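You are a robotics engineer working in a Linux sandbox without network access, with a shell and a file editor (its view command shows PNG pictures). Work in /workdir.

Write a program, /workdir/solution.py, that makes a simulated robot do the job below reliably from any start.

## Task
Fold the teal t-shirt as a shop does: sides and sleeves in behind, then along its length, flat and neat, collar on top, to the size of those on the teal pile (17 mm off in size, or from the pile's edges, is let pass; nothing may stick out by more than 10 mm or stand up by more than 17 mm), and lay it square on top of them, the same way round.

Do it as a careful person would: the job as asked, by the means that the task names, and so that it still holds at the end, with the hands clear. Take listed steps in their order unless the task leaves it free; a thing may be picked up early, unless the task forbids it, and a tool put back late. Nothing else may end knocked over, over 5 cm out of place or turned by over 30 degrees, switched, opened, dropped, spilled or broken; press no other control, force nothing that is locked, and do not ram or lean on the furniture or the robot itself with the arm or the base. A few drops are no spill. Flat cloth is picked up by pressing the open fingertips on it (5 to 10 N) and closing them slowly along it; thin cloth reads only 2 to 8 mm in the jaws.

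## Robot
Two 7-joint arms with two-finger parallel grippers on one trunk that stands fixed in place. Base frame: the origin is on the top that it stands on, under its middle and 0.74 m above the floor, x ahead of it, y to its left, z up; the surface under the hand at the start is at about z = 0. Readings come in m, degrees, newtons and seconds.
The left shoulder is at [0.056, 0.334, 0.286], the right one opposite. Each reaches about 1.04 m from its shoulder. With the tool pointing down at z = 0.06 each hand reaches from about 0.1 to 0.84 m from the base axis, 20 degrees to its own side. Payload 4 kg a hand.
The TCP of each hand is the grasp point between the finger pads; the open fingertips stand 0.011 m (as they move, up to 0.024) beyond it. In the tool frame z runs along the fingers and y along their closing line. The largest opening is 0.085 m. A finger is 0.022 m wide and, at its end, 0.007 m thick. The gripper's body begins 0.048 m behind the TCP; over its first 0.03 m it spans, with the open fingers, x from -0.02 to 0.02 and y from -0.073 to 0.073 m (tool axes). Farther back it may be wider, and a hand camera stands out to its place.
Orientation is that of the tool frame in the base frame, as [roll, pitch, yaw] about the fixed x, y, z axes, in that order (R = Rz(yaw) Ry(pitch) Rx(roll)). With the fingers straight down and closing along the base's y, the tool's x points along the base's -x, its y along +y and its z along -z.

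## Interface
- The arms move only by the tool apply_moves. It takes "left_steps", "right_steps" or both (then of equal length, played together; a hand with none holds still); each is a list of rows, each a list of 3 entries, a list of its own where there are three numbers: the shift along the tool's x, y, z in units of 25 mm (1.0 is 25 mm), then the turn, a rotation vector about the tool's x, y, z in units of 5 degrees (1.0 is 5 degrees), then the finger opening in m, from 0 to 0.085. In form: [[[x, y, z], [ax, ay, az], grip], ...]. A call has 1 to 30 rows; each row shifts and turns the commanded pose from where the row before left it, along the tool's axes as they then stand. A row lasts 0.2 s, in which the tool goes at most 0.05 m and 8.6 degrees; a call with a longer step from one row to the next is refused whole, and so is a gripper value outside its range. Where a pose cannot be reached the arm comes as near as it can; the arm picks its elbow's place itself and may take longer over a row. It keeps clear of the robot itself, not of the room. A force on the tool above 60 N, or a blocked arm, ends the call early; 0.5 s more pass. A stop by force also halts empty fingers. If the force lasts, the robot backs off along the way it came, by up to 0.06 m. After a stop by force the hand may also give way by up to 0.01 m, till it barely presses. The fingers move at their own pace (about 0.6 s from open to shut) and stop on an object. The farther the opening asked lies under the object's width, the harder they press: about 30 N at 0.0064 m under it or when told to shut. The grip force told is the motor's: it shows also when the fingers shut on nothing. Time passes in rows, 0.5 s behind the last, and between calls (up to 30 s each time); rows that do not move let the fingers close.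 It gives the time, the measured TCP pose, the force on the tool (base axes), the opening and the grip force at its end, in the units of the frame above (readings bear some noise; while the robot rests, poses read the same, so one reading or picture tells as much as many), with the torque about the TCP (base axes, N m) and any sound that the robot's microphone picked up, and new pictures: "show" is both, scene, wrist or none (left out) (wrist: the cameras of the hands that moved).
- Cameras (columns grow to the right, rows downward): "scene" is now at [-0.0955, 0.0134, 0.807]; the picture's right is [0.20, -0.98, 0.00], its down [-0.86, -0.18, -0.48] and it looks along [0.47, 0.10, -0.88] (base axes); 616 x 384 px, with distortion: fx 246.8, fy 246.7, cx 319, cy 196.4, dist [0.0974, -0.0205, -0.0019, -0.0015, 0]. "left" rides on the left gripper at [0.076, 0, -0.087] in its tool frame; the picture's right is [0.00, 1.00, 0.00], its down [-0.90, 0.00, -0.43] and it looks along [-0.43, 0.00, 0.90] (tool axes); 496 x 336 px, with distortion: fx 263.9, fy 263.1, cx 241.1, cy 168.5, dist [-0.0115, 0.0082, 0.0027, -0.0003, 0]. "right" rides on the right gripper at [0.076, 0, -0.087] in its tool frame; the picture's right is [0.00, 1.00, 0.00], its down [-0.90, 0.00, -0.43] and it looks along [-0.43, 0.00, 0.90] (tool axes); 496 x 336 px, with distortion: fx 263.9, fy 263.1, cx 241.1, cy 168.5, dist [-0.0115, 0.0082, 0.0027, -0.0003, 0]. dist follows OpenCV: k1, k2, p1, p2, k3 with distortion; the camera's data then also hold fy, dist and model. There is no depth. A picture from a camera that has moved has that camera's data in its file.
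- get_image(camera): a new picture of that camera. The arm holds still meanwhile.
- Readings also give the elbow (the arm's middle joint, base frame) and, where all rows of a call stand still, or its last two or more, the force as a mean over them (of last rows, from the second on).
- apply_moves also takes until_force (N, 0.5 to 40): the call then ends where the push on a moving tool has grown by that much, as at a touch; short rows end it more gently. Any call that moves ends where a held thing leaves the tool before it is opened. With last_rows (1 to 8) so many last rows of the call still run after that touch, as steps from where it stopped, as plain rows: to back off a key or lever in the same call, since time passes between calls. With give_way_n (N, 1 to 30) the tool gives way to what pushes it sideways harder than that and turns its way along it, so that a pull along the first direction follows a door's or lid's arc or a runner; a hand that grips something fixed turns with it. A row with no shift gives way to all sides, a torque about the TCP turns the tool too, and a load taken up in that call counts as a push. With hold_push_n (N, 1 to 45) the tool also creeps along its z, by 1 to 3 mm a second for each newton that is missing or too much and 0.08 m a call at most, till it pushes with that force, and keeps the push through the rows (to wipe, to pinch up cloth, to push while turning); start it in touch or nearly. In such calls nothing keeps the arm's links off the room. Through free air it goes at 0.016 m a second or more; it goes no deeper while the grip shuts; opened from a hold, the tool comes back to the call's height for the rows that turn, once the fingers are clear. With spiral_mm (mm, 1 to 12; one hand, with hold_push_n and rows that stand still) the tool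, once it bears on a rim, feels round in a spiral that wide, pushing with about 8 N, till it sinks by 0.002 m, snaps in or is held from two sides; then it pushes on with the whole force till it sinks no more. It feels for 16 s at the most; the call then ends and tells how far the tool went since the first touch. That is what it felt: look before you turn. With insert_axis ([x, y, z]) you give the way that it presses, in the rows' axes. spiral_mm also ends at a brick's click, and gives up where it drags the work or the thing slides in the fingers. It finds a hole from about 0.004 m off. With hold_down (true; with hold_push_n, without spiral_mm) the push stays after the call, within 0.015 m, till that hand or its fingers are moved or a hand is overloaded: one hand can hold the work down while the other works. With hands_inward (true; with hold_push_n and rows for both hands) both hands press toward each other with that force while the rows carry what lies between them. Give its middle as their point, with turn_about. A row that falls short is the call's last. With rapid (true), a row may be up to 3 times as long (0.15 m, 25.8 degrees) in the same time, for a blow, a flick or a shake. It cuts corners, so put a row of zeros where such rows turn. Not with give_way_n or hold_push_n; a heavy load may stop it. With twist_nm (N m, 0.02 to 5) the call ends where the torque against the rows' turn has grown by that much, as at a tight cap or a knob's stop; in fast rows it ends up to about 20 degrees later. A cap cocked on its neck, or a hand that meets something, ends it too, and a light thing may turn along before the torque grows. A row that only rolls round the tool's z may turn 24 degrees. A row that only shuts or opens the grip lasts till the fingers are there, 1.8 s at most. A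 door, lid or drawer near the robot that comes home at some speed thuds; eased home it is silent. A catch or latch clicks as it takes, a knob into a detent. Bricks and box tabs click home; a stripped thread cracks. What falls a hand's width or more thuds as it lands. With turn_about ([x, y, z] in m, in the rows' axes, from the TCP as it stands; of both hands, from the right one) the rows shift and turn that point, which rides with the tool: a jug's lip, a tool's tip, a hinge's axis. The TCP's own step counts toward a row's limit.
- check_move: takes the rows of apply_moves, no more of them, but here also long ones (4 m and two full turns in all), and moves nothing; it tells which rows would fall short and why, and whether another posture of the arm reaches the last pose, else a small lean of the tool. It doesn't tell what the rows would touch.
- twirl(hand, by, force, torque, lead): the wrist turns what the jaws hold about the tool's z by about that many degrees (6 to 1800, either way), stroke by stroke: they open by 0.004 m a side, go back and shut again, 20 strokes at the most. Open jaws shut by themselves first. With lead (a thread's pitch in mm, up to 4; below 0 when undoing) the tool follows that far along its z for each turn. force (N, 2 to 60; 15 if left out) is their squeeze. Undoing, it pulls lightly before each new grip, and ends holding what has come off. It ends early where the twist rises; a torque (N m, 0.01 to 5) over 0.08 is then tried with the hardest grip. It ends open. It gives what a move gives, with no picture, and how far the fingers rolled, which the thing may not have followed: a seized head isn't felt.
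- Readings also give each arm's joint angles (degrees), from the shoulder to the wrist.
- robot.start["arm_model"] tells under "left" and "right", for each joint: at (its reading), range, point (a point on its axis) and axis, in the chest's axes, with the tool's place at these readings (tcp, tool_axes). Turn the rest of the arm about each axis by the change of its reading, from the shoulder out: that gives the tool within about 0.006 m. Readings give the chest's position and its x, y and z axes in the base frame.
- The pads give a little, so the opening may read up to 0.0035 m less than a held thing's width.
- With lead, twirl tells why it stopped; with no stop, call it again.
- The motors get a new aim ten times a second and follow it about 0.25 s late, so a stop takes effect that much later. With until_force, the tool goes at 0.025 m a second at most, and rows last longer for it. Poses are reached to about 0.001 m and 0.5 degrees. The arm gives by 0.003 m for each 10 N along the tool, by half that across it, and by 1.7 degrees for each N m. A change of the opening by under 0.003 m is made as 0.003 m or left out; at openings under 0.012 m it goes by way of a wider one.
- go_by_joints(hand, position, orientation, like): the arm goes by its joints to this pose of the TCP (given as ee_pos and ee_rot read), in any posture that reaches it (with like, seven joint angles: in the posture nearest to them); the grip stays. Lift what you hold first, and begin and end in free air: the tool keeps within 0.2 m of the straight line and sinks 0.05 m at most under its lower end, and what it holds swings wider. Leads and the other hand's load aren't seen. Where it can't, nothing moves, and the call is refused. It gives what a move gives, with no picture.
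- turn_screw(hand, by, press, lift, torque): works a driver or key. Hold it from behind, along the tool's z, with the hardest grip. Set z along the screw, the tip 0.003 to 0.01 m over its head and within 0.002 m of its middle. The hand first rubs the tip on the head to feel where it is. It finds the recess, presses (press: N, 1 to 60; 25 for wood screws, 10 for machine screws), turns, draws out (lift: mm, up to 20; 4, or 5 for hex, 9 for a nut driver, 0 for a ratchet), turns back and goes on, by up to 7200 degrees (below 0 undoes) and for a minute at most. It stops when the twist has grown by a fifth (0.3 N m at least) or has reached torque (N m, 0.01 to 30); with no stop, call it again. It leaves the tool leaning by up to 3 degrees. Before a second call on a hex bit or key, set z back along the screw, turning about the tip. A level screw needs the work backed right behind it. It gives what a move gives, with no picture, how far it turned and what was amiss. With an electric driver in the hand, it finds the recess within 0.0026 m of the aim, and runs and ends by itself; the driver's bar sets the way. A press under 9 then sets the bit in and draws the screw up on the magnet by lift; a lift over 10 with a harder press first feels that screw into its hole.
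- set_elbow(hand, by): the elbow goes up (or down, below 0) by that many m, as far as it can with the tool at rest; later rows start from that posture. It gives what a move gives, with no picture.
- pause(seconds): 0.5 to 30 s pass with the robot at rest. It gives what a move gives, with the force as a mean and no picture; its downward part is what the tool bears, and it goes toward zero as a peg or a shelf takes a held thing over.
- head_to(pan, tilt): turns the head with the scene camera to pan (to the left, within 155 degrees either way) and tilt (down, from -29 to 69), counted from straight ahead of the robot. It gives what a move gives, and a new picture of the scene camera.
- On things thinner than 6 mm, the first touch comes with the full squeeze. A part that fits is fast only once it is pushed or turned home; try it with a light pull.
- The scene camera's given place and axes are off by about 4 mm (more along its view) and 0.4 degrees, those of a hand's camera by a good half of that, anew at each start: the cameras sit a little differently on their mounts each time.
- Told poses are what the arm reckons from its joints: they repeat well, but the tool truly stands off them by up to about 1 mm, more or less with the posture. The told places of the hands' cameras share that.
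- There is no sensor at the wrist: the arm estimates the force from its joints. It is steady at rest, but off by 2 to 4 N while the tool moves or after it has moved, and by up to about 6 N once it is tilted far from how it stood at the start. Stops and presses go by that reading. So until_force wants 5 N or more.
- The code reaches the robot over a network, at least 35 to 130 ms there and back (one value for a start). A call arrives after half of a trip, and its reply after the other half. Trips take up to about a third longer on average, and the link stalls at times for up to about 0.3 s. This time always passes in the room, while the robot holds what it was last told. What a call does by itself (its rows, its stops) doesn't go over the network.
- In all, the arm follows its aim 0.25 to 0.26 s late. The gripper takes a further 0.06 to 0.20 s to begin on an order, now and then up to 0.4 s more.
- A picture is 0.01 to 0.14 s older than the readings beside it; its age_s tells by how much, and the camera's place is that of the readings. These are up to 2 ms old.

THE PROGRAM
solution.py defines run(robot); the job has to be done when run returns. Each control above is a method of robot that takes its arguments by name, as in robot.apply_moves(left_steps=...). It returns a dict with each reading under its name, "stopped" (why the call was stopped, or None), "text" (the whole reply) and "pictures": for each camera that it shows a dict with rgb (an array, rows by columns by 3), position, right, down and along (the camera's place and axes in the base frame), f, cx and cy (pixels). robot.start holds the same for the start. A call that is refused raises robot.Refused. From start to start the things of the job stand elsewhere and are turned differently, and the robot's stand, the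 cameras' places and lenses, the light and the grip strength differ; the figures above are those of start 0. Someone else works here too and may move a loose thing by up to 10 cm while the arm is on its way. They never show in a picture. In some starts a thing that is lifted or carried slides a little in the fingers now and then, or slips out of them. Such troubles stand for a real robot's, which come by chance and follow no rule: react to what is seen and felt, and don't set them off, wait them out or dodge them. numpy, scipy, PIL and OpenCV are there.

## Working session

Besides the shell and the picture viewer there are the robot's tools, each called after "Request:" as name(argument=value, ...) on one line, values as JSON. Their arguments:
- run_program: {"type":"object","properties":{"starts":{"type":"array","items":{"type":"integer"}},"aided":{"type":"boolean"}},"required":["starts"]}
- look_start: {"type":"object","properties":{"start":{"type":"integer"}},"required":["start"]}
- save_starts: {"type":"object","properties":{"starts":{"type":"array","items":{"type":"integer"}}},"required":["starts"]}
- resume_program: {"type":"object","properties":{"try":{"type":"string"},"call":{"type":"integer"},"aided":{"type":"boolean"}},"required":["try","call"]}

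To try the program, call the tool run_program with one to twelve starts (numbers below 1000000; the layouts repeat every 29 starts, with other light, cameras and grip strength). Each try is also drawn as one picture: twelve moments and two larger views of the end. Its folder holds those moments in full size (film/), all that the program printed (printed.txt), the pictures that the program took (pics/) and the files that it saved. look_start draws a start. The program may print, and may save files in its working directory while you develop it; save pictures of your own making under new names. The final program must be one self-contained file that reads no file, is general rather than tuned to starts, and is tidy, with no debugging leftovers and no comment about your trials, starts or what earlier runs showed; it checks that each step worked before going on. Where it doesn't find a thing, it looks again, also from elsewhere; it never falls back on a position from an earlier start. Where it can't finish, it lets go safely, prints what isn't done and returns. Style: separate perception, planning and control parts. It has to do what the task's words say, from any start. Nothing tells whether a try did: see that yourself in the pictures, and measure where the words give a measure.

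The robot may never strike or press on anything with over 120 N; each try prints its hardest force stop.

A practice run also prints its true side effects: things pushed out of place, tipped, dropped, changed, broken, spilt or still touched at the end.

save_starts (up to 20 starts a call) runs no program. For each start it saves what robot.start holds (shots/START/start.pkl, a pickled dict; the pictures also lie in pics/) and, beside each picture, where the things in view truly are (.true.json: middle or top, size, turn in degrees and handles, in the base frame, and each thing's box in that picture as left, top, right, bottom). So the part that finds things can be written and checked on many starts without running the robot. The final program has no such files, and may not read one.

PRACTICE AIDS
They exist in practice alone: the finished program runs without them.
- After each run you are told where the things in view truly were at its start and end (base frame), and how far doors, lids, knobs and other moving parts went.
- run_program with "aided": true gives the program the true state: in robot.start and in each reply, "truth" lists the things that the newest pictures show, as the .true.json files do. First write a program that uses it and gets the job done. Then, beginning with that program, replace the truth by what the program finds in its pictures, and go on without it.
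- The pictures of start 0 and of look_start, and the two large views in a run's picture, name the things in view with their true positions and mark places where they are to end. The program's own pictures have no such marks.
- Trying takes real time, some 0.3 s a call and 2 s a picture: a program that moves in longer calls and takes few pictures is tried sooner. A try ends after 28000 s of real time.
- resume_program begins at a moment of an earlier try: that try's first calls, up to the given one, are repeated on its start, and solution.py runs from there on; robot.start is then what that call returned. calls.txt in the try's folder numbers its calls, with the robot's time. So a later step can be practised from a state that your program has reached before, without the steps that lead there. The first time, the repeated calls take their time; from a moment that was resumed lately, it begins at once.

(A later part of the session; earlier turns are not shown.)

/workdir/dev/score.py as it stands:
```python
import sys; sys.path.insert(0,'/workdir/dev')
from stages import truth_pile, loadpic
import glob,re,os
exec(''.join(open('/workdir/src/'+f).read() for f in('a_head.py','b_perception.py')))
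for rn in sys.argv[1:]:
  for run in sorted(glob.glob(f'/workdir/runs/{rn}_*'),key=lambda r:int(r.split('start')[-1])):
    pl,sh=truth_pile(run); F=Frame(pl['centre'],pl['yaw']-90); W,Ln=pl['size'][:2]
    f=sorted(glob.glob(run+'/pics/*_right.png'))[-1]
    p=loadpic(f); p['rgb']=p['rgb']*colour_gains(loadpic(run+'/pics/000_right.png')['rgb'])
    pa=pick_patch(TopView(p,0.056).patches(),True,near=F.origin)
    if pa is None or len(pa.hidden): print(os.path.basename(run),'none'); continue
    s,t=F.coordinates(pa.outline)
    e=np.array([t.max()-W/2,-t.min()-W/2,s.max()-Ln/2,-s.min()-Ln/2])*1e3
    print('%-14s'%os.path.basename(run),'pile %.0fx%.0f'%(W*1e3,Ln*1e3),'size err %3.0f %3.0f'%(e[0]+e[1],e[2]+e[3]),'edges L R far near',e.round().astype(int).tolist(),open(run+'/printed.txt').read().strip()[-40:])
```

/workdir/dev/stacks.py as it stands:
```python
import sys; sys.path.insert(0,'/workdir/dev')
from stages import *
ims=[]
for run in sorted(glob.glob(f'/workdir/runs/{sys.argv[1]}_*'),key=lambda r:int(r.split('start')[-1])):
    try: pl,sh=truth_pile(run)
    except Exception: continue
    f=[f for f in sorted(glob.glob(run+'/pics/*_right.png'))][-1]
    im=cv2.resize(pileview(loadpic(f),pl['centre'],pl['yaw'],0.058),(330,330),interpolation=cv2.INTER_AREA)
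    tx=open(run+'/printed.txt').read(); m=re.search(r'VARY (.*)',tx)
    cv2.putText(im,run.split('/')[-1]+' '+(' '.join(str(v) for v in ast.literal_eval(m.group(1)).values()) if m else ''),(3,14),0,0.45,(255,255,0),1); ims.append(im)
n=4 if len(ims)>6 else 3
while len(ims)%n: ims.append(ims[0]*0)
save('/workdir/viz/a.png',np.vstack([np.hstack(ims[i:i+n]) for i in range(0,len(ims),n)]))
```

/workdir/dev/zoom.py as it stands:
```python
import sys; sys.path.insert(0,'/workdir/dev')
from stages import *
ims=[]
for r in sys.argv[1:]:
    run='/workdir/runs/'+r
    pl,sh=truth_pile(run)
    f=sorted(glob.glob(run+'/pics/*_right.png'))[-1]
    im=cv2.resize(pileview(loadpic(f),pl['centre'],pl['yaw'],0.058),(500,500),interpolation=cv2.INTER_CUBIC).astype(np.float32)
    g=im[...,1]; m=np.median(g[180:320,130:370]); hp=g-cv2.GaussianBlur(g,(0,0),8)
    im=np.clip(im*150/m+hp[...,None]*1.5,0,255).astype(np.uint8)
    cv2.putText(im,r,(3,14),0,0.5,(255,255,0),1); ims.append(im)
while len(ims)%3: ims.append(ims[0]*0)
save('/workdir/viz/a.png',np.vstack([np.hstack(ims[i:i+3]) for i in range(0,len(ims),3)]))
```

Request:
run_program(starts=[431,582,767,1919,2846,6073,15550,48211,90417,204866,555123,818181])

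```text
start 431: the program ran to its end; ended at 239 s after 109 calls; force stops 0; side effects: none; picture: runs/061_start431/film.png
truly, at the start (base frame, m): teal t-shirt middle [0.399, -0.001, 0.002], its own corners (two of the hem, then the upper outer ends) [[0.645, -0.146, 0.002], [0.614, 0.186, 0.002], [0.262, 0.24, 0.003], [0.307, -0.262, 0.003]], the middle of its top edge [0.197, -0.019, 0.002], 100% lying open; folded teal t-shirt middle [0.439, -0.364, 0.031], turned 100.0 degrees; folded teal t-shirt middle [0.428, -0.376, 0.01], turned 98.0 degrees; dye lot cards box middle [0.565, 0.385, 0.03], turned -90.0 degrees; purple shade leaf middle [0.386, 0.495, 0.016], turned -91.0 degrees
truly, at the end (base frame, m): teal t-shirt middle [0.441, -0.368, 0.052], its own corners (two of the hem, then the upper outer ends) [[0.351, -0.408, 0.052], [0.348, -0.354, 0.047], [0.379, -0.422, 0.057], [0.383, -0.324, 0.056]], the middle of its top edge [0.334, -0.415, 0.044], 28% lying open; dye lot cards box middle [0.565, 0.385, 0.03], turned -90.0 degrees; purple shade leaf middle [0.386, 0.495, 0.016], turned -91.0 degrees; folded teal t-shirt middle [0.439, -0.364, 0.031], turned 100.0 degrees; orange shade leaf middle [0.312, 0.495, 0.016], turned -89.0 degrees; folded teal t-shirt middle [0.428, -0.376, 0.01], turned 98.0 degrees; leaf rest middle [0.275, 0.495, 0.007], turned -90.0 degrees; blue shade leaf middle [0.238, 0.495, 0.016], turned -93.0 degrees; yellow shade leaf middle [0.164, 0.495, 0.016], turned -88.0 degrees
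The shirt lies folded on the pile.

start 582: the program ran to its end; ended at 258 s after 117 calls; force stops 0; side effects: none; picture: runs/061_start582/film.png
truly, at the start (base frame, m): teal t-shirt middle [0.395, -0.007, 0.002], its own corners (two of the hem, then the upper outer ends) [[0.64, -0.152, 0.002], [0.611, 0.18, 0.002], [0.258, 0.235, 0.003], [0.304, -0.268, 0.003]], the middle of its top edge [0.193, -0.025, 0.002], 100% lying open; folded teal t-shirt middle [0.501, -0.336, 0.031], turned 91.0 degrees; dye lot cards box middle [0.565, 0.385, 0.03], turned -90.0 degrees; folded teal t-shirt middle [0.491, -0.34, 0.01], turned 88.0 degrees; purple shade leaf middle [0.386, 0.495, 0.016], turned -91.0 degrees; orange shade leaf middle [0.312, 0.495, 0.016], turned -89.0 degrees; leaf rest middle [0.275, 0.495, 0.007], turned -90.0 degrees; blue shade leaf middle [0.238, 0.495, 0.016], turned -93.0 degrees
truly, at the end (base frame, m): teal t-shirt middle [0.509, -0.34, 0.052], its own corners (two of the hem, then the upper outer ends) [[0.42, -0.375, 0.05], [0.421, -0.292, 0.048], [0.448, -0.354, 0.051], [0.439, -0.322, 0.055]], the middle of its top edge [0.394, -0.344, 0.043], 29% lying open; dye lot cards box middle [0.565, 0.385, 0.03], turned -90.0 degrees; purple shade leaf middle [0.386, 0.495, 0.016], turned -91.0 degrees; folded teal t-shirt middle [0.502, -0.336, 0.031], turned 91.0 degrees; orange shade leaf middle [0.312, 0.495, 0.016], turned -89.0 degrees; folded teal t-shirt middle [0.491, -0.34, 0.01], turned 88.0 degrees; leaf rest middle [0.275, 0.495, 0.007], turned -90.0 degrees; blue shade leaf middle [0.238, 0.495, 0.016], turned -93.0 degrees; yellow shade leaf middle [0.164, 0.495, 0.016], turned -88.0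 degrees
The shirt lies folded on the pile.

start 767: the program ran to its end; ended at 238 s after 109 calls; force stops 0; side effects: none; picture: runs/061_start767/film.png
truly, at the start (base frame, m): teal t-shirt middle [0.357, 0.009, 0.002], its own corners (two of the hem, then the upper outer ends) [[0.591, -0.154, 0.002], [0.586, 0.179, 0.002], [0.238, 0.259, 0.003], [0.246, -0.245, 0.003]], the middle of its top edge [0.154, 0.006, 0.002], 100% lying open; dye lot cards box middle [0.565, 0.385, 0.03], turned -90.0 degrees; folded teal t-shirt middle [0.355, -0.377, 0.031], turned 105.0 degrees; folded teal t-shirt middle [0.345, -0.389, 0.01], turned 102.0 degrees; purple shade leaf middle [0.386, 0.495, 0.016], turned -91.0 degrees; orange shade leaf middle [0.312, 0.495, 0.016], turned -89.0 degrees; leaf rest middle [0.275, 0.495, 0.007], turned -90.0 degrees; blue shade leaf middle [0.238, 0.495, 0.016], turned -93.0 degrees
truly, at the end (base frame, m): teal t-shirt middle [0.358, -0.373, 0.054], its own corners (two of the hem, then the upper outer ends) [[0.28, -0.41, 0.054], [0.26, -0.346, 0.049], [0.324, -0.393, 0.055], [0.281, -0.339, 0.063]], the middle of its top edge [0.252, -0.411, 0.043], 27% lying open; dye lot cards box middle [0.565, 0.385, 0.03], turned -90.0 degrees; purple shade leaf middle [0.386, 0.495, 0.016], turned -91.0 degrees; folded teal t-shirt middle [0.355, -0.377, 0.031], turned 105.0 degrees; orange shade leaf middle [0.312, 0.495, 0.016], turned -89.0 degrees; folded teal t-shirt middle [0.345, -0.389, 0.01], turned 102.0 degrees; leaf rest middle [0.275, 0.495, 0.007], turned -90.0 degrees; blue shade leaf middle [0.238, 0.495, 0.016], turned -93.0 degrees
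The shirt lies folded on the pile.

start 1919: the program ran to its end; ended at 246 s after 109 calls; force stops 0; side effects: none; picture: runs/061_start1919/film.png
truly, at the start (base frame, m): teal t-shirt middle [0.393, 0.007, 0.002], its own corners (two of the hem, then the upper outer ends) [[0.617, -0.169, 0.002], [0.631, 0.164, 0.002], [0.288, 0.264, 0.003], [0.268, -0.24, 0.003]], the middle of its top edge [0.19, 0.015, 0.002], 100% lying open; folded teal t-shirt middle [0.471, -0.38, 0.031], turned 69.0 degrees; folded teal t-shirt middle [0.461, -0.383, 0.01], turned 67.0 degrees; dye lot cards box middle [0.565, 0.385, 0.03], turned -90.0 degrees; purple shade leaf middle [0.386, 0.495, 0.016], turned -91.0 degrees; orange shade leaf middle [0.312, 0.495, 0.016], turned -89.0 degrees; leaf rest middle [0.275, 0.495, 0.007], turned -90.0 degrees; blue shade leaf middle [0.238, 0.495, 0.016], turned -93.0 degrees
truly, at the end (base frame, m): teal t-shirt middle [0.468, -0.382, 0.052], its own corners (two of the hem, then the upper outer ends) [[0.394, -0.367, 0.045], [0.396, -0.319, 0.048], [0.391, -0.393, 0.05], [0.428, -0.301, 0.059]], the middle of its top edge [0.358, -0.341, 0.034], 28% lying open; dye lot cards box middle [0.565, 0.385, 0.03], turned -90.0 degrees; purple shade leaf middle [0.386, 0.495, 0.016], turned -91.0 degrees; folded teal t-shirt middle [0.471, -0.38, 0.031], turned 69.0 degrees; orange shade leaf middle [0.312, 0.495, 0.016], turned -89.0 degrees; folded teal t-shirt middle [0.461, -0.383, 0.01], turned 67.0 degrees; leaf rest middle [0.275, 0.495, 0.007], turned -90.0 degrees; blue shade leaf middle [0.238, 0.495, 0.016], turned -93.0 degrees; yellow shade leaf middle [0.164, 0.495, 0.016], turned -88.0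 degrees
The shirt lies folded on the pile.

start 2846: the program ran to its end; ended at 251 s after 109 calls; force stops 0; side effects: none; picture: runs/061_start2846/film.png
truly, at the start (base frame, m): teal t-shirt middle [0.405, 0.04, 0.002], its own corners (two of the hem, then the upper outer ends) [[0.646, -0.113, 0.002], [0.626, 0.219, 0.002], [0.276, 0.285, 0.003], [0.305, -0.219, 0.003]], the middle of its top edge [0.202, 0.028, 0.002], 100% lying open; dye lot cards box middle [0.615, 0.435, 0.03], turned -90.0 degrees; folded teal t-shirt middle [0.517, -0.342, 0.031], turned 98.0 degrees; folded teal t-shirt middle [0.506, -0.353, 0.01], turned 96.0 degrees; purple shade leaf middle [0.436, 0.545, 0.016], turned -91.0 degrees; orange shade leaf middle [0.362, 0.545, 0.016], turned -89.0 degrees; leaf rest middle [0.325, 0.545, 0.007], turned -90.0 degrees; blue shade leaf middle [0.288, 0.545, 0.016], turned -93.0 degrees; yellow shade leaf middle [0.214, 0.545, 0.016], turned -88.0 degrees
truly, at the end (base frame, m): teal t-shirt middle [0.517, -0.343, 0.053], its own corners (two of the hem, then the upper outer ends) [[0.424, -0.376, 0.043], [0.417, -0.325, 0.046], [0.47, -0.396, 0.059], [0.456, -0.305, 0.059]], the middle of its top edge [0.407, -0.366, 0.043], 28% lying open; folded teal t-shirt middle [0.517, -0.342, 0.031], turned 98.0 degrees; dye lot cards box middle [0.615, 0.435, 0.03], turned -90.0 degrees; purple shade leaf middle [0.436, 0.545, 0.016], turned -91.0 degrees; folded teal t-shirt middle [0.506, -0.353, 0.01], turned 96.0 degrees; orange shade leaf middle [0.362, 0.545, 0.016], turned -89.0 degrees; leaf rest middle [0.325, 0.545, 0.007], turned -90.0 degrees; blue shade leaf middle [0.288, 0.545, 0.016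], turned -93.0 degrees; yellow shade leaf middle [0.214, 0.545, 0.016], turned -88.0 degrees
The shirt lies folded on the pile.

start 6073: the program ran to its end; ended at 243 s after 109 calls; force stops 0; side effects: none; picture: runs/061_start6073/film.png
truly, at the start (base frame, m): teal t-shirt middle [0.39, 0.003, 0.002], its own corners (two of the hem, then the upper outer ends) [[0.629, -0.153, 0.002], [0.613, 0.18, 0.002], [0.263, 0.249, 0.003], [0.287, -0.255, 0.003]], the middle of its top edge [0.187, -0.007, 0.002], 100% lying open; folded teal t-shirt middle [0.409, -0.375, 0.031], turned 100.0 degrees; folded teal t-shirt middle [0.398, -0.387, 0.01], turned 98.0 degrees; dye lot cards box middle [0.615, 0.385, 0.03], turned -90.0 degrees; purple shade leaf middle [0.436, 0.495, 0.016], turned -91.0 degrees; orange shade leaf middle [0.362, 0.495, 0.016], turned -89.0 degrees; blue shade leaf middle [0.288, 0.495, 0.016], turned -93.0 degrees; leaf rest middle [0.325, 0.495, 0.007], turned -90.0 degrees
truly, at the end (base frame, m): teal t-shirt middle [0.412, -0.374, 0.053], its own corners (two of the hem, then the upper outer ends) [[0.351, -0.386, 0.058], [0.32, -0.36, 0.055], [0.365, -0.379, 0.061], [0.348, -0.33, 0.056]], the middle of its top edge [0.304, -0.408, 0.043], 27% lying open; purple shade leaf middle [0.436, 0.495, 0.016], turned -91.0 degrees; orange shade leaf middle [0.362, 0.495, 0.016], turned -89.0 degrees; dye lot cards box middle [0.615, 0.385, 0.03], turned -90.0 degrees; folded teal t-shirt middle [0.41, -0.375, 0.031], turned 100.0 degrees; leaf rest middle [0.325, 0.495, 0.007], turned -90.0 degrees; blue shade leaf middle [0.288, 0.495, 0.016], turned -93.0 degrees; folded teal t-shirt middle [0.398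, -0.387, 0.01], turned 98.0 degrees; yellow shade leaf middle [0.214, 0.495, 0.016], turned -88.0 degrees
The shirt lies folded on the pile.

start 15550: the program ran to its end; ended at 240 s after 109 calls; force stops 0; side effects: none; picture: runs/061_start15550/film.png
truly, at the start (base frame, m): teal t-shirt middle [0.384, 0.017, 0.002], its own corners (two of the hem, then the upper outer ends) [[0.615, -0.15, 0.002], [0.616, 0.183, 0.002], [0.27, 0.27, 0.003], [0.269, -0.235, 0.003]], the middle of its top edge [0.181, 0.017, 0.002], 100% lying open; dye lot cards box middle [0.565, 0.385, 0.03], turned -90.0 degrees; folded teal t-shirt middle [0.383, -0.374, 0.031], turned 94.0 degrees; folded teal t-shirt middle [0.371, -0.38, 0.01], turned 91.0 degrees; purple shade leaf middle [0.386, 0.495, 0.016], turned -91.0 degrees; orange shade leaf middle [0.312, 0.495, 0.016], turned -89.0 degrees; leaf rest middle [0.275, 0.495, 0.007], turned -90.0 degrees; blue shade leaf middle [0.238, 0.495, 0.016], turned -93.0 degrees
truly, at the end (base frame, m): teal t-shirt middle [0.38, -0.372, 0.054], its own corners (two of the hem, then the upper outer ends) [[0.284, -0.404, 0.048], [0.274, -0.348, 0.046], [0.333, -0.394, 0.05], [0.328, -0.312, 0.057]], the middle of its top edge [0.274, -0.391, 0.043], 26% lying open; dye lot cards box middle [0.565, 0.385, 0.03], turned -90.0 degrees; purple shade leaf middle [0.386, 0.495, 0.016], turned -91.0 degrees; folded teal t-shirt middle [0.384, -0.374, 0.031], turned 94.0 degrees; orange shade leaf middle [0.312, 0.495, 0.016], turned -89.0 degrees; folded teal t-shirt middle [0.371, -0.38, 0.01], turned 91.0 degrees; leaf rest middle [0.275, 0.495, 0.007], turned -90.0 degrees; blue shade leaf middle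 [0.238, 0.495, 0.016], turned -93.0 degrees; yellow shade leaf middle [0.164, 0.495, 0.016], turned -88.0 degrees
The shirt lies folded on the pile.

start 48211: the program ran to its end; ended at 239 s after 109 calls; force stops 0; side effects: none; picture: runs/061_start48211/film.png
truly, at the start (base frame, m): teal t-shirt middle [0.357, 0.009, 0.002], its own corners (two of the hem, then the upper outer ends) [[0.591, -0.154, 0.002], [0.586, 0.179, 0.002], [0.238, 0.259, 0.003], [0.246, -0.245, 0.003]], the middle of its top edge [0.154, 0.006, 0.002], 100% lying open; folded teal t-shirt middle [0.355, -0.377, 0.031], turned 105.0 degrees; folded teal t-shirt middle [0.345, -0.389, 0.01], turned 102.0 degrees; dye lot cards box middle [0.565, 0.385, 0.03], turned -90.0 degrees; purple shade leaf middle [0.386, 0.495, 0.016], turned -91.0 degrees
truly, at the end (base frame, m): teal t-shirt middle [0.357, -0.375, 0.053], its own corners (two of the hem, then the upper outer ends) [[0.28, -0.414, 0.054], [0.249, -0.35, 0.046], [0.331, -0.41, 0.05], [0.286, -0.361, 0.055]], the middle of its top edge [0.246, -0.402, 0.043], 28% lying open; dye lot cards box middle [0.565, 0.385, 0.03], turned -90.0 degrees; purple shade leaf middle [0.386, 0.495, 0.016], turned -91.0 degrees; folded teal t-shirt middle [0.355, -0.377, 0.031], turned 105.0 degrees; orange shade leaf middle [0.312, 0.495, 0.016], turned -89.0 degrees; folded teal t-shirt middle [0.345, -0.389, 0.01], turned 102.0 degrees; leaf rest middle [0.275, 0.495, 0.007], turned -90.0 degrees; blue shade leaf middle [0.238, 0.495, 0.016], turned -93.0 degrees; yellow shade leaf middle [0.164, 0.495, 0.016], turned -88.0 degrees
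The shirt lies folded on the pile.

start 90417: the program ran to its end; ended at 245 s after 109 calls; force stops 0; side effects: none; picture: runs/061_start90417/film.png
truly, at the start (base frame, m): teal t-shirt middle [0.366, -0.016, 0.002], its own corners (two of the hem, then the upper outer ends) [[0.596, -0.185, 0.002], [0.599, 0.148, 0.002], [0.254, 0.238, 0.003], [0.249, -0.267, 0.003]], the middle of its top edge [0.163, -0.014, 0.002], 100% lying open; folded teal t-shirt middle [0.45, -0.4, 0.031], turned 98.0 degrees; folded teal t-shirt middle [0.439, -0.41, 0.01], turned 96.0 degrees; dye lot cards box middle [0.565, 0.385, 0.03], turned -90.0 degrees; purple shade leaf middle [0.386, 0.495, 0.016], turned -91.0 degrees
truly, at the end (base frame, m): teal t-shirt middle [0.447, -0.399, 0.053], its own corners (two of the hem, then the upper outer ends) [[0.357, -0.445, 0.046], [0.345, -0.386, 0.046], [0.395, -0.453, 0.058], [0.396, -0.352, 0.059]], the middle of its top edge [0.338, -0.425, 0.042], 27% lying open; dye lot cards box middle [0.565, 0.385, 0.03], turned -90.0 degrees; purple shade leaf middle [0.386, 0.495, 0.016], turned -91.0 degrees; folded teal t-shirt middle [0.45, -0.4, 0.031], turned 98.0 degrees; orange shade leaf middle [0.312, 0.495, 0.016], turned -89.0 degrees; folded teal t-shirt middle [0.439, -0.41, 0.01], turned 96.0 degrees; leaf rest middle [0.275, 0.495, 0.007], turned -90.0 degrees; blue shade leaf middle [0.238, 0.495, 0.016], turned -93.0 degrees; yellow shade leaf middle [0.164, 0.495, 0.016], turned -88.0 degrees
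The shirt lies folded on the pile.

start 204866: the program ran to its end; ended at 242 s after 109 calls; force stops 0; side effects: none; picture: runs/061_start204866/film.png
truly, at the start (base frame, m): teal t-shirt middle [0.364, -0.059, 0.002], its own corners (two of the hem, then the upper outer ends) [[0.603, -0.214, 0.002], [0.587, 0.119, 0.002], [0.237, 0.187, 0.003], [0.262, -0.317, 0.003]], the middle of its top edge [0.161, -0.07, 0.002], 100% lying open; folded teal t-shirt middle [0.465, -0.428, 0.031], turned 109.0 degrees; folded teal t-shirt middle [0.457, -0.438, 0.01], turned 106.0 degrees; dye lot cards box middle [0.565, 0.335, 0.03], turned -90.0 degrees; purple shade leaf middle [0.386, 0.445, 0.016], turned -91.0 degrees; orange shade leaf middle [0.312, 0.445, 0.016], turned -89.0 degrees; leaf rest middle [0.275, 0.445, 0.007], turned -90.0 degrees
truly, at the end (base frame, m): teal t-shirt middle [0.469, -0.428, 0.053], its own corners (two of the hem, then the upper outer ends) [[0.39, -0.494, 0.053], [0.379, -0.408, 0.05], [0.421, -0.481, 0.057], [0.41, -0.394, 0.062]], the middle of its top edge [0.363, -0.472, 0.043], 28% lying open; dye lot cards box middle [0.565, 0.335, 0.03], turned -90.0 degrees; purple shade leaf middle [0.386, 0.445, 0.016], turned -91.0 degrees; orange shade leaf middle [0.312, 0.445, 0.016], turned -89.0 degrees; folded teal t-shirt middle [0.466, -0.428, 0.031], turned 108.0 degrees; leaf rest middle [0.275, 0.445, 0.007], turned -90.0 degrees; blue shade leaf middle [0.238, 0.445, 0.016], turned -93.0 degrees; folded teal t-shirt middle [0.457, -0.438, 0.01], turned 106.0 degrees; yellow shade leaf middle [0.164, 0.445, 0.016], turned -88.0 degrees; leaflet middle [0.559, 0.68, 0.133], turned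 -90.0 degrees; back cover middle [0.36, 0.68, 0.036], turned -90.0 degrees; cover rest middle [0.36, 0.68, 0.007], turned -90.0 degrees
The shirt lies folded on the pile.

start 555123: the program ran to its end; ended at 248 s after 109 calls; force stops 0; side effects: none; picture: runs/061_start555123/film.png
truly, at the start (base frame, m): teal t-shirt middle [0.393, 0.007, 0.002], its own corners (two of the hem, then the upper outer ends) [[0.618, -0.168, 0.002], [0.631, 0.164, 0.002], [0.288, 0.264, 0.003], [0.268, -0.24, 0.003]], the middle of its top edge [0.19, 0.015, 0.002], 100% lying open; folded teal t-shirt middle [0.471, -0.38, 0.031], turned 69.0 degrees; folded teal t-shirt middle [0.462, -0.383, 0.01], turned 67.0 degrees; dye lot cards box middle [0.565, 0.385, 0.03], turned -90.0 degrees; purple shade leaf middle [0.386, 0.495, 0.016], turned -91.0 degrees; orange shade leaf middle [0.312, 0.495, 0.016], turned -89.0 degrees; leaf rest middle [0.275, 0.495, 0.007], turned -90.0 degrees; blue shade leaf middle [0.238, 0.495, 0.016], turned -93.0 degrees
truly, at the end (base frame, m): teal t-shirt middle [0.473, -0.382, 0.054], its own corners (two of the hem, then the upper outer ends) [[0.383, -0.383, 0.045], [0.42, -0.309, 0.048], [0.399, -0.383, 0.049], [0.438, -0.312, 0.057]], the middle of its top edge [0.354, -0.364, 0.041], 28% lying open; dye lot cards box middle [0.565, 0.385, 0.03], turned -90.0 degrees; purple shade leaf middle [0.386, 0.495, 0.016], turned -91.0 degrees; folded teal t-shirt middle [0.471, -0.38, 0.031], turned 70.0 degrees; orange shade leaf middle [0.312, 0.495, 0.016], turned -89.0 degrees; folded teal t-shirt middle [0.462, -0.383, 0.01], turned 67.0 degrees; leaf rest middle [0.275, 0.495, 0.007], turned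 -90.0 degrees; blue shade leaf middle [0.238, 0.495, 0.016], turned -93.0 degrees; yellow shade leaf middle [0.164, 0.495, 0.016], turned -88.0 degrees
The shirt lies folded on the pile.

start 818181: the program ran to its end; ended at 277 s after 131 calls; force stops 0; side effects: none; picture: runs/061_start818181/film.png
truly, at the start (base frame, m): teal t-shirt middle [0.405, 0.04, 0.002], its own corners (two of the hem, then the upper outer ends) [[0.646, -0.113, 0.002], [0.626, 0.219, 0.002], [0.276, 0.285, 0.003], [0.305, -0.219, 0.003]], the middle of its top edge [0.202, 0.028, 0.002], 100% lying open; dye lot cards box middle [0.615, 0.435, 0.03], turned -90.0 degrees; folded teal t-shirt middle [0.517, -0.342, 0.031], turned 98.0 degrees; purple shade leaf middle [0.436, 0.545, 0.016], turned -91.0 degrees; orange shade leaf middle [0.362, 0.545, 0.016], turned -89.0 degrees; folded teal t-shirt middle [0.506, -0.353, 0.01], turned 96.0 degrees; leaf rest middle [0.325, 0.545, 0.007], turned -90.0 degrees; blue shade leaf middle [0.288, 0.545, 0.016], turned -93.0 degrees; yellow shade leaf middle [0.214, 0.545, 0.016], turned -88.0 degrees
truly, at the end (base frame, m): teal t-shirt middle [0.52, -0.338, 0.053], its own corners (two of the hem, then the upper outer ends) [[0.428, -0.383, 0.05], [0.429, -0.31, 0.048], [0.467, -0.347, 0.056], [0.449, -0.322, 0.06]], the middle of its top edge [0.412, -0.351, 0.043], 28% lying open; folded teal t-shirt middle [0.517, -0.342, 0.031], turned 98.0 degrees; dye lot cards box middle [0.615, 0.435, 0.03], turned -90.0 degrees; purple shade leaf middle [0.436, 0.545, 0.016], turned -91.0 degrees; folded teal t-shirt middle [0.506, -0.353, 0.01], turned 96.0 degrees; orange shade leaf middle [0.362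, 0.545, 0.016], turned -89.0 degrees; leaf rest middle [0.325, 0.545, 0.007], turned -90.0 degrees; blue shade leaf middle [0.288, 0.545, 0.016], turned -93.0 degrees; yellow shade leaf middle [0.214, 0.545, 0.016], turned -88.0 degrees
The shirt lies folded on the pile.
```

```bash
cd /workdir && python3 dev/score.py 061; python3 dev/stacks.py 061; cp viz/a.png viz/stacks061.png; python3 dev/zoom.py 060_start5358 061_start1919 061_start582 061_start818181 061_start767 061_start2846; cp viz/a.png viz/zoom061.png
```

```text
061_start431   pile 189x229 size err   0  -1 edges L R far near [-7, 8, 2, -3] The shirt lies folded on the pile.
061_start582   pile 189x229 size err  11   5 edges L R far near [0, 11, 10, -4] The shirt lies folded on the pile.
061_start767   pile 189x229 size err   6  -1 edges L R far near [7, -2, -1, 0] The shirt lies folded on the pile.
061_start1919  pile 189x229 size err  -0  -2 edges L R far near [3, -4, 2, -4] The shirt lies folded on the pile.
061_start2846  pile 189x229 size err   5   0 edges L R far near [1, 4, -2, 3] The shirt lies folded on the pile.
061_start6073  pile 189x229 size err   1  -2 edges L R far near [-1, 2, 1, -3] The shirt lies folded on the pile.
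061_start15550 pile 189x229 size err  -6   2 edges L R far near [-3, -3, -2, 4] The shirt lies folded on the pile.
061_start48211 pile 189x229 size err   9  -2 edges L R far near [2, 8, 0, -1] The shirt lies folded on the pile.
061_start90417 pile 189x229 size err   4  -0 edges L R far near [2, 2, -2, 2] The shirt lies folded on the pile.
061_start204866 pile 189x229 size err   9   0 edges L R far near [4, 6, 1, -1] The shirt lies folded on the pile.
061_start555123 pile 189x229 size err   6  -0 edges L R far near [1, 5, 4, -4] The shirt lies folded on the pile.
061_start818181 pile 189x229 size err  12  -5 edges L R far near [4, 8, 0, -5] The shirt lies folded on the pile.
```

View /workdir/viz/stacks061.png

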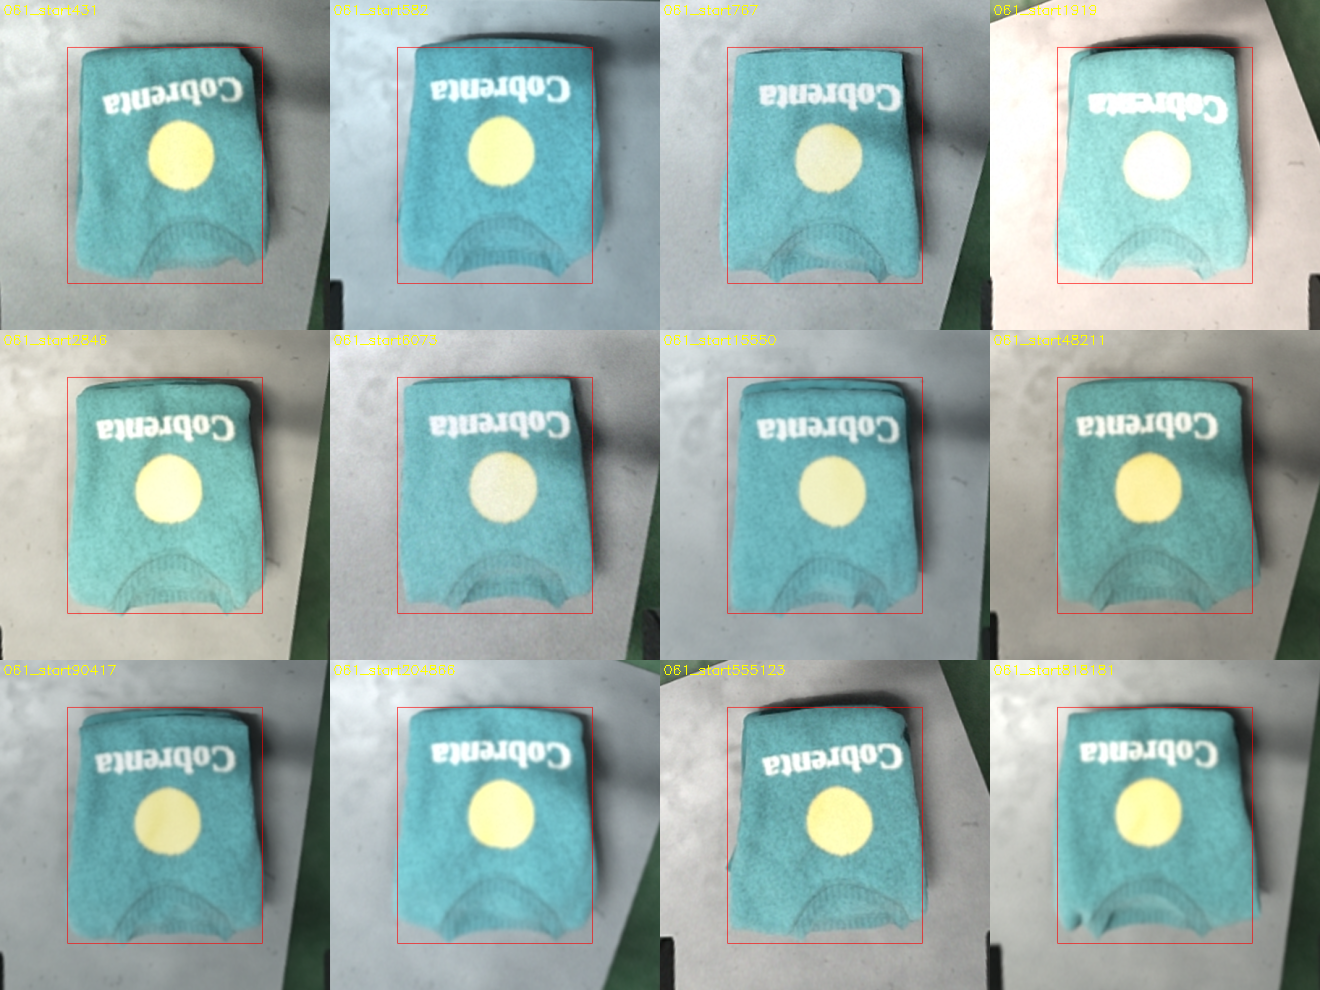

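View /workdir/viz/zoom061.png

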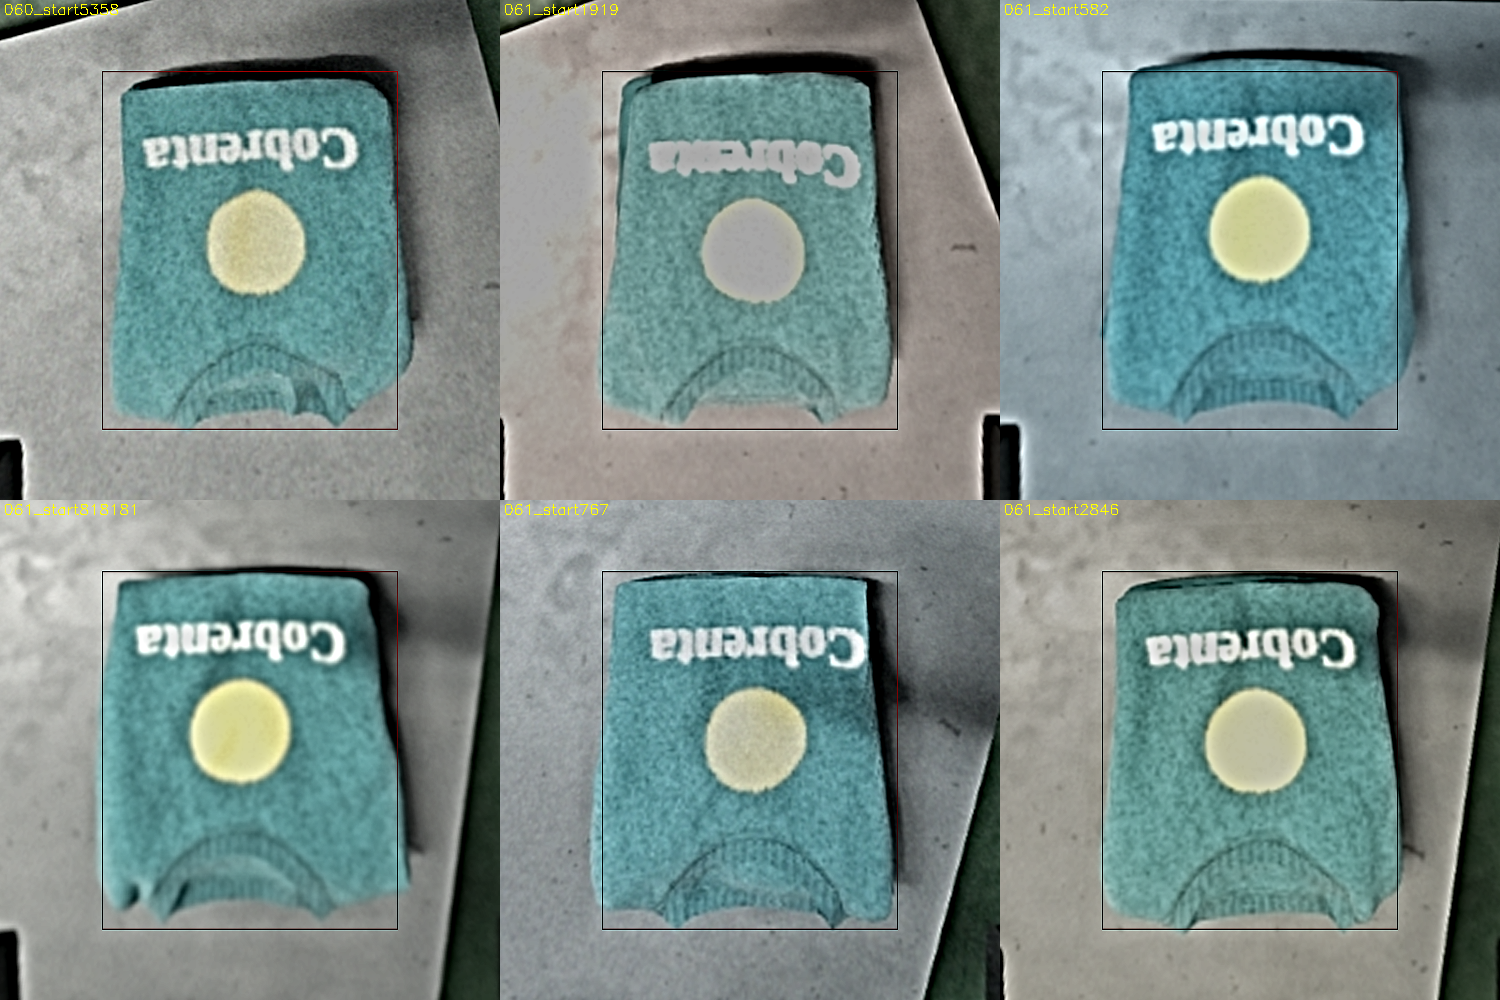

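```bash
cd /workdir && for r in runs/060_* runs/061_*; do echo "$r $(wc -l < $r/calls.txt) pinches=$(grep -c hold_push $r/calls.txt) $(grep -ci 'left the tool\|slip\|stopped' $r/calls.txt)"; done; echo; cut -c1-170 runs/061_start818181/calls.txt | sed -n 1,135p
```

```text
runs/060_start12364 117 pinches=0 0
runs/060_start1354 109 pinches=0 0
runs/060_start22355 109 pinches=0 0
runs/060_start353 109 pinches=0 0
runs/060_start356 117 pinches=0 0
runs/060_start360 117 pinches=0 0
runs/060_start403357 109 pinches=0 0
runs/060_start5358 115 pinches=0 0
runs/060_start660359 109 pinches=0 0
runs/060_start71361 117 pinches=0 0
runs/060_start8362 109 pinches=0 0
runs/060_start990363 117 pinches=0 0
runs/061_start15550 109 pinches=0 0
runs/061_start1919 109 pinches=0 0
runs/061_start204866 109 pinches=0 0
runs/061_start2846 109 pinches=0 0
runs/061_start431 109 pinches=0 0
runs/061_start48211 109 pinches=0 0
runs/061_start555123 109 pinches=0 0
runs/061_start582 117 pinches=0 0
runs/061_start6073 109 pinches=0 0
runs/061_start767 109 pinches=0 0
runs/061_start818181 131 pinches=0 0
runs/061_start90417 109 pinches=0 0

1 9.5 s go_by_joints
2 18.9 s go_by_joints
3 21.4 s apply_moves
4 21.4 s get_image
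5 24.0 s apply_moves
6 28.9 s apply_moves
7 30.0 s apply_moves
8 31.6 s apply_moves
9 31.6 s get_image
10 36.1 s apply_moves
11 36.2 s get_image
12 39.5 s apply_moves
13 42.4 s apply_moves
14 46.3 s apply_moves
15 46.3 s get_image
16 46.5 s get_image
17 48.0 s apply_moves
18 51.5 s apply_moves
19 54.1 s apply_moves
20 57.4 s apply_moves
21 58.5 s apply_moves
22 61.1 s apply_moves
23 64.2 s apply_moves
24 66.2 s apply_moves
25 68.9 s apply_moves
26 68.9 s get_image
27 72.3 s apply_moves
28 75.6 s apply_moves
29 79.0 s apply_moves
30 79.1 s get_image
31 79.2 s get_image
32 80.8 s apply_moves
33 84.8 s apply_moves
34 87.3 s apply_moves
35 90.6 s apply_moves
36 91.6 s apply_moves
37 94.1 s apply_moves
38 97.6 s apply_moves
39 99.9 s apply_moves
40 102.6 s apply_moves
41 102.7 s get_image
42 105.7 s apply_moves
43 105.8 s get_image
44 108.2 s apply_moves
45 112.3 s apply_moves
46 112.3 s get_image
47 112.5 s get_image
48 114.3 s apply_moves
49 118.1 s apply_moves
50 123.8 s apply_moves
51 123.8 s get_image
52 123.9 s get_image
53 130.1 s apply_moves
54 131.2 s apply_moves
55 133.5 s apply_moves
56 137.2 s apply_moves
57 140.2 s apply_moves
58 140.2 s get_image
59 142.9 s apply_moves
60 146.3 s apply_moves
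61 147.0 s apply_moves
62 150.3 s apply_moves
63 151.1 s apply_moves
64 154.4 s apply_moves
65 155.2 s apply_moves
66 158.5 s apply_moves
67 160.6 s apply_moves
68 160.7 s get_image
69 163.6 s apply_moves
70 165.3 s apply_moves
71 167.5 s apply_moves
72 169.2 s apply_moves
73 171.4 s apply_moves
74 173.1 s apply_moves
75 175.2 s apply_moves
76 177.0 s apply_moves
77 179.9 s apply_moves
78 181.6 s apply_moves
79 184.3 s apply_moves
80 186.1 s apply_moves
81 188.8 s apply_moves
82 190.5 s apply_moves
83 192.5 s apply_moves
84 194.2 s apply_moves
85 196.2 s apply_moves
86 197.8 s apply_moves
87 199.8 s apply_moves
88 201.5 s apply_moves
89 203.6 s apply_moves
90 205.3 s apply_moves
91 207.3 s apply_moves
92 209.0 s apply_moves
93 211.1 s apply_moves
94 212.8 s apply_moves
95 214.8 s apply_moves
96 216.5 s apply_moves
97 218.4 s apply_moves
98 220.2 s apply_moves
99 221.8 s apply_moves
100 223.6 s apply_moves
101 225.3 s apply_moves
102 227.2 s apply_moves
103 228.6 s apply_moves
104 230.4 s apply_moves
105 232.2 s apply_moves
106 233.9 s apply_moves
107 235.2 s apply_moves
108 236.9 s apply_moves
109 238.5 s apply_moves
110 240.1 s apply_moves
111 241.6 s apply_moves
112 243.2 s apply_moves
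113 244.8 s apply_moves
114 246.4 s apply_moves
115 247.8 s apply_moves
116 249.4 s apply_moves
117 250.8 s apply_moves
118 252.1 s apply_moves
119 252.2 s get_image
120 254.7 s apply_moves
121 258.0 s apply_moves
122 258.7 s apply_moves
123 262.1 s apply_moves
124 262.8 s apply_moves
125 266.1 s apply_moves
126 266.9 s apply_moves
127 270.2 s apply_moves
128 271.0 s apply_moves
129 274.3 s apply_moves
130 276.4 s apply_moves
131 276.5 s get_image
```

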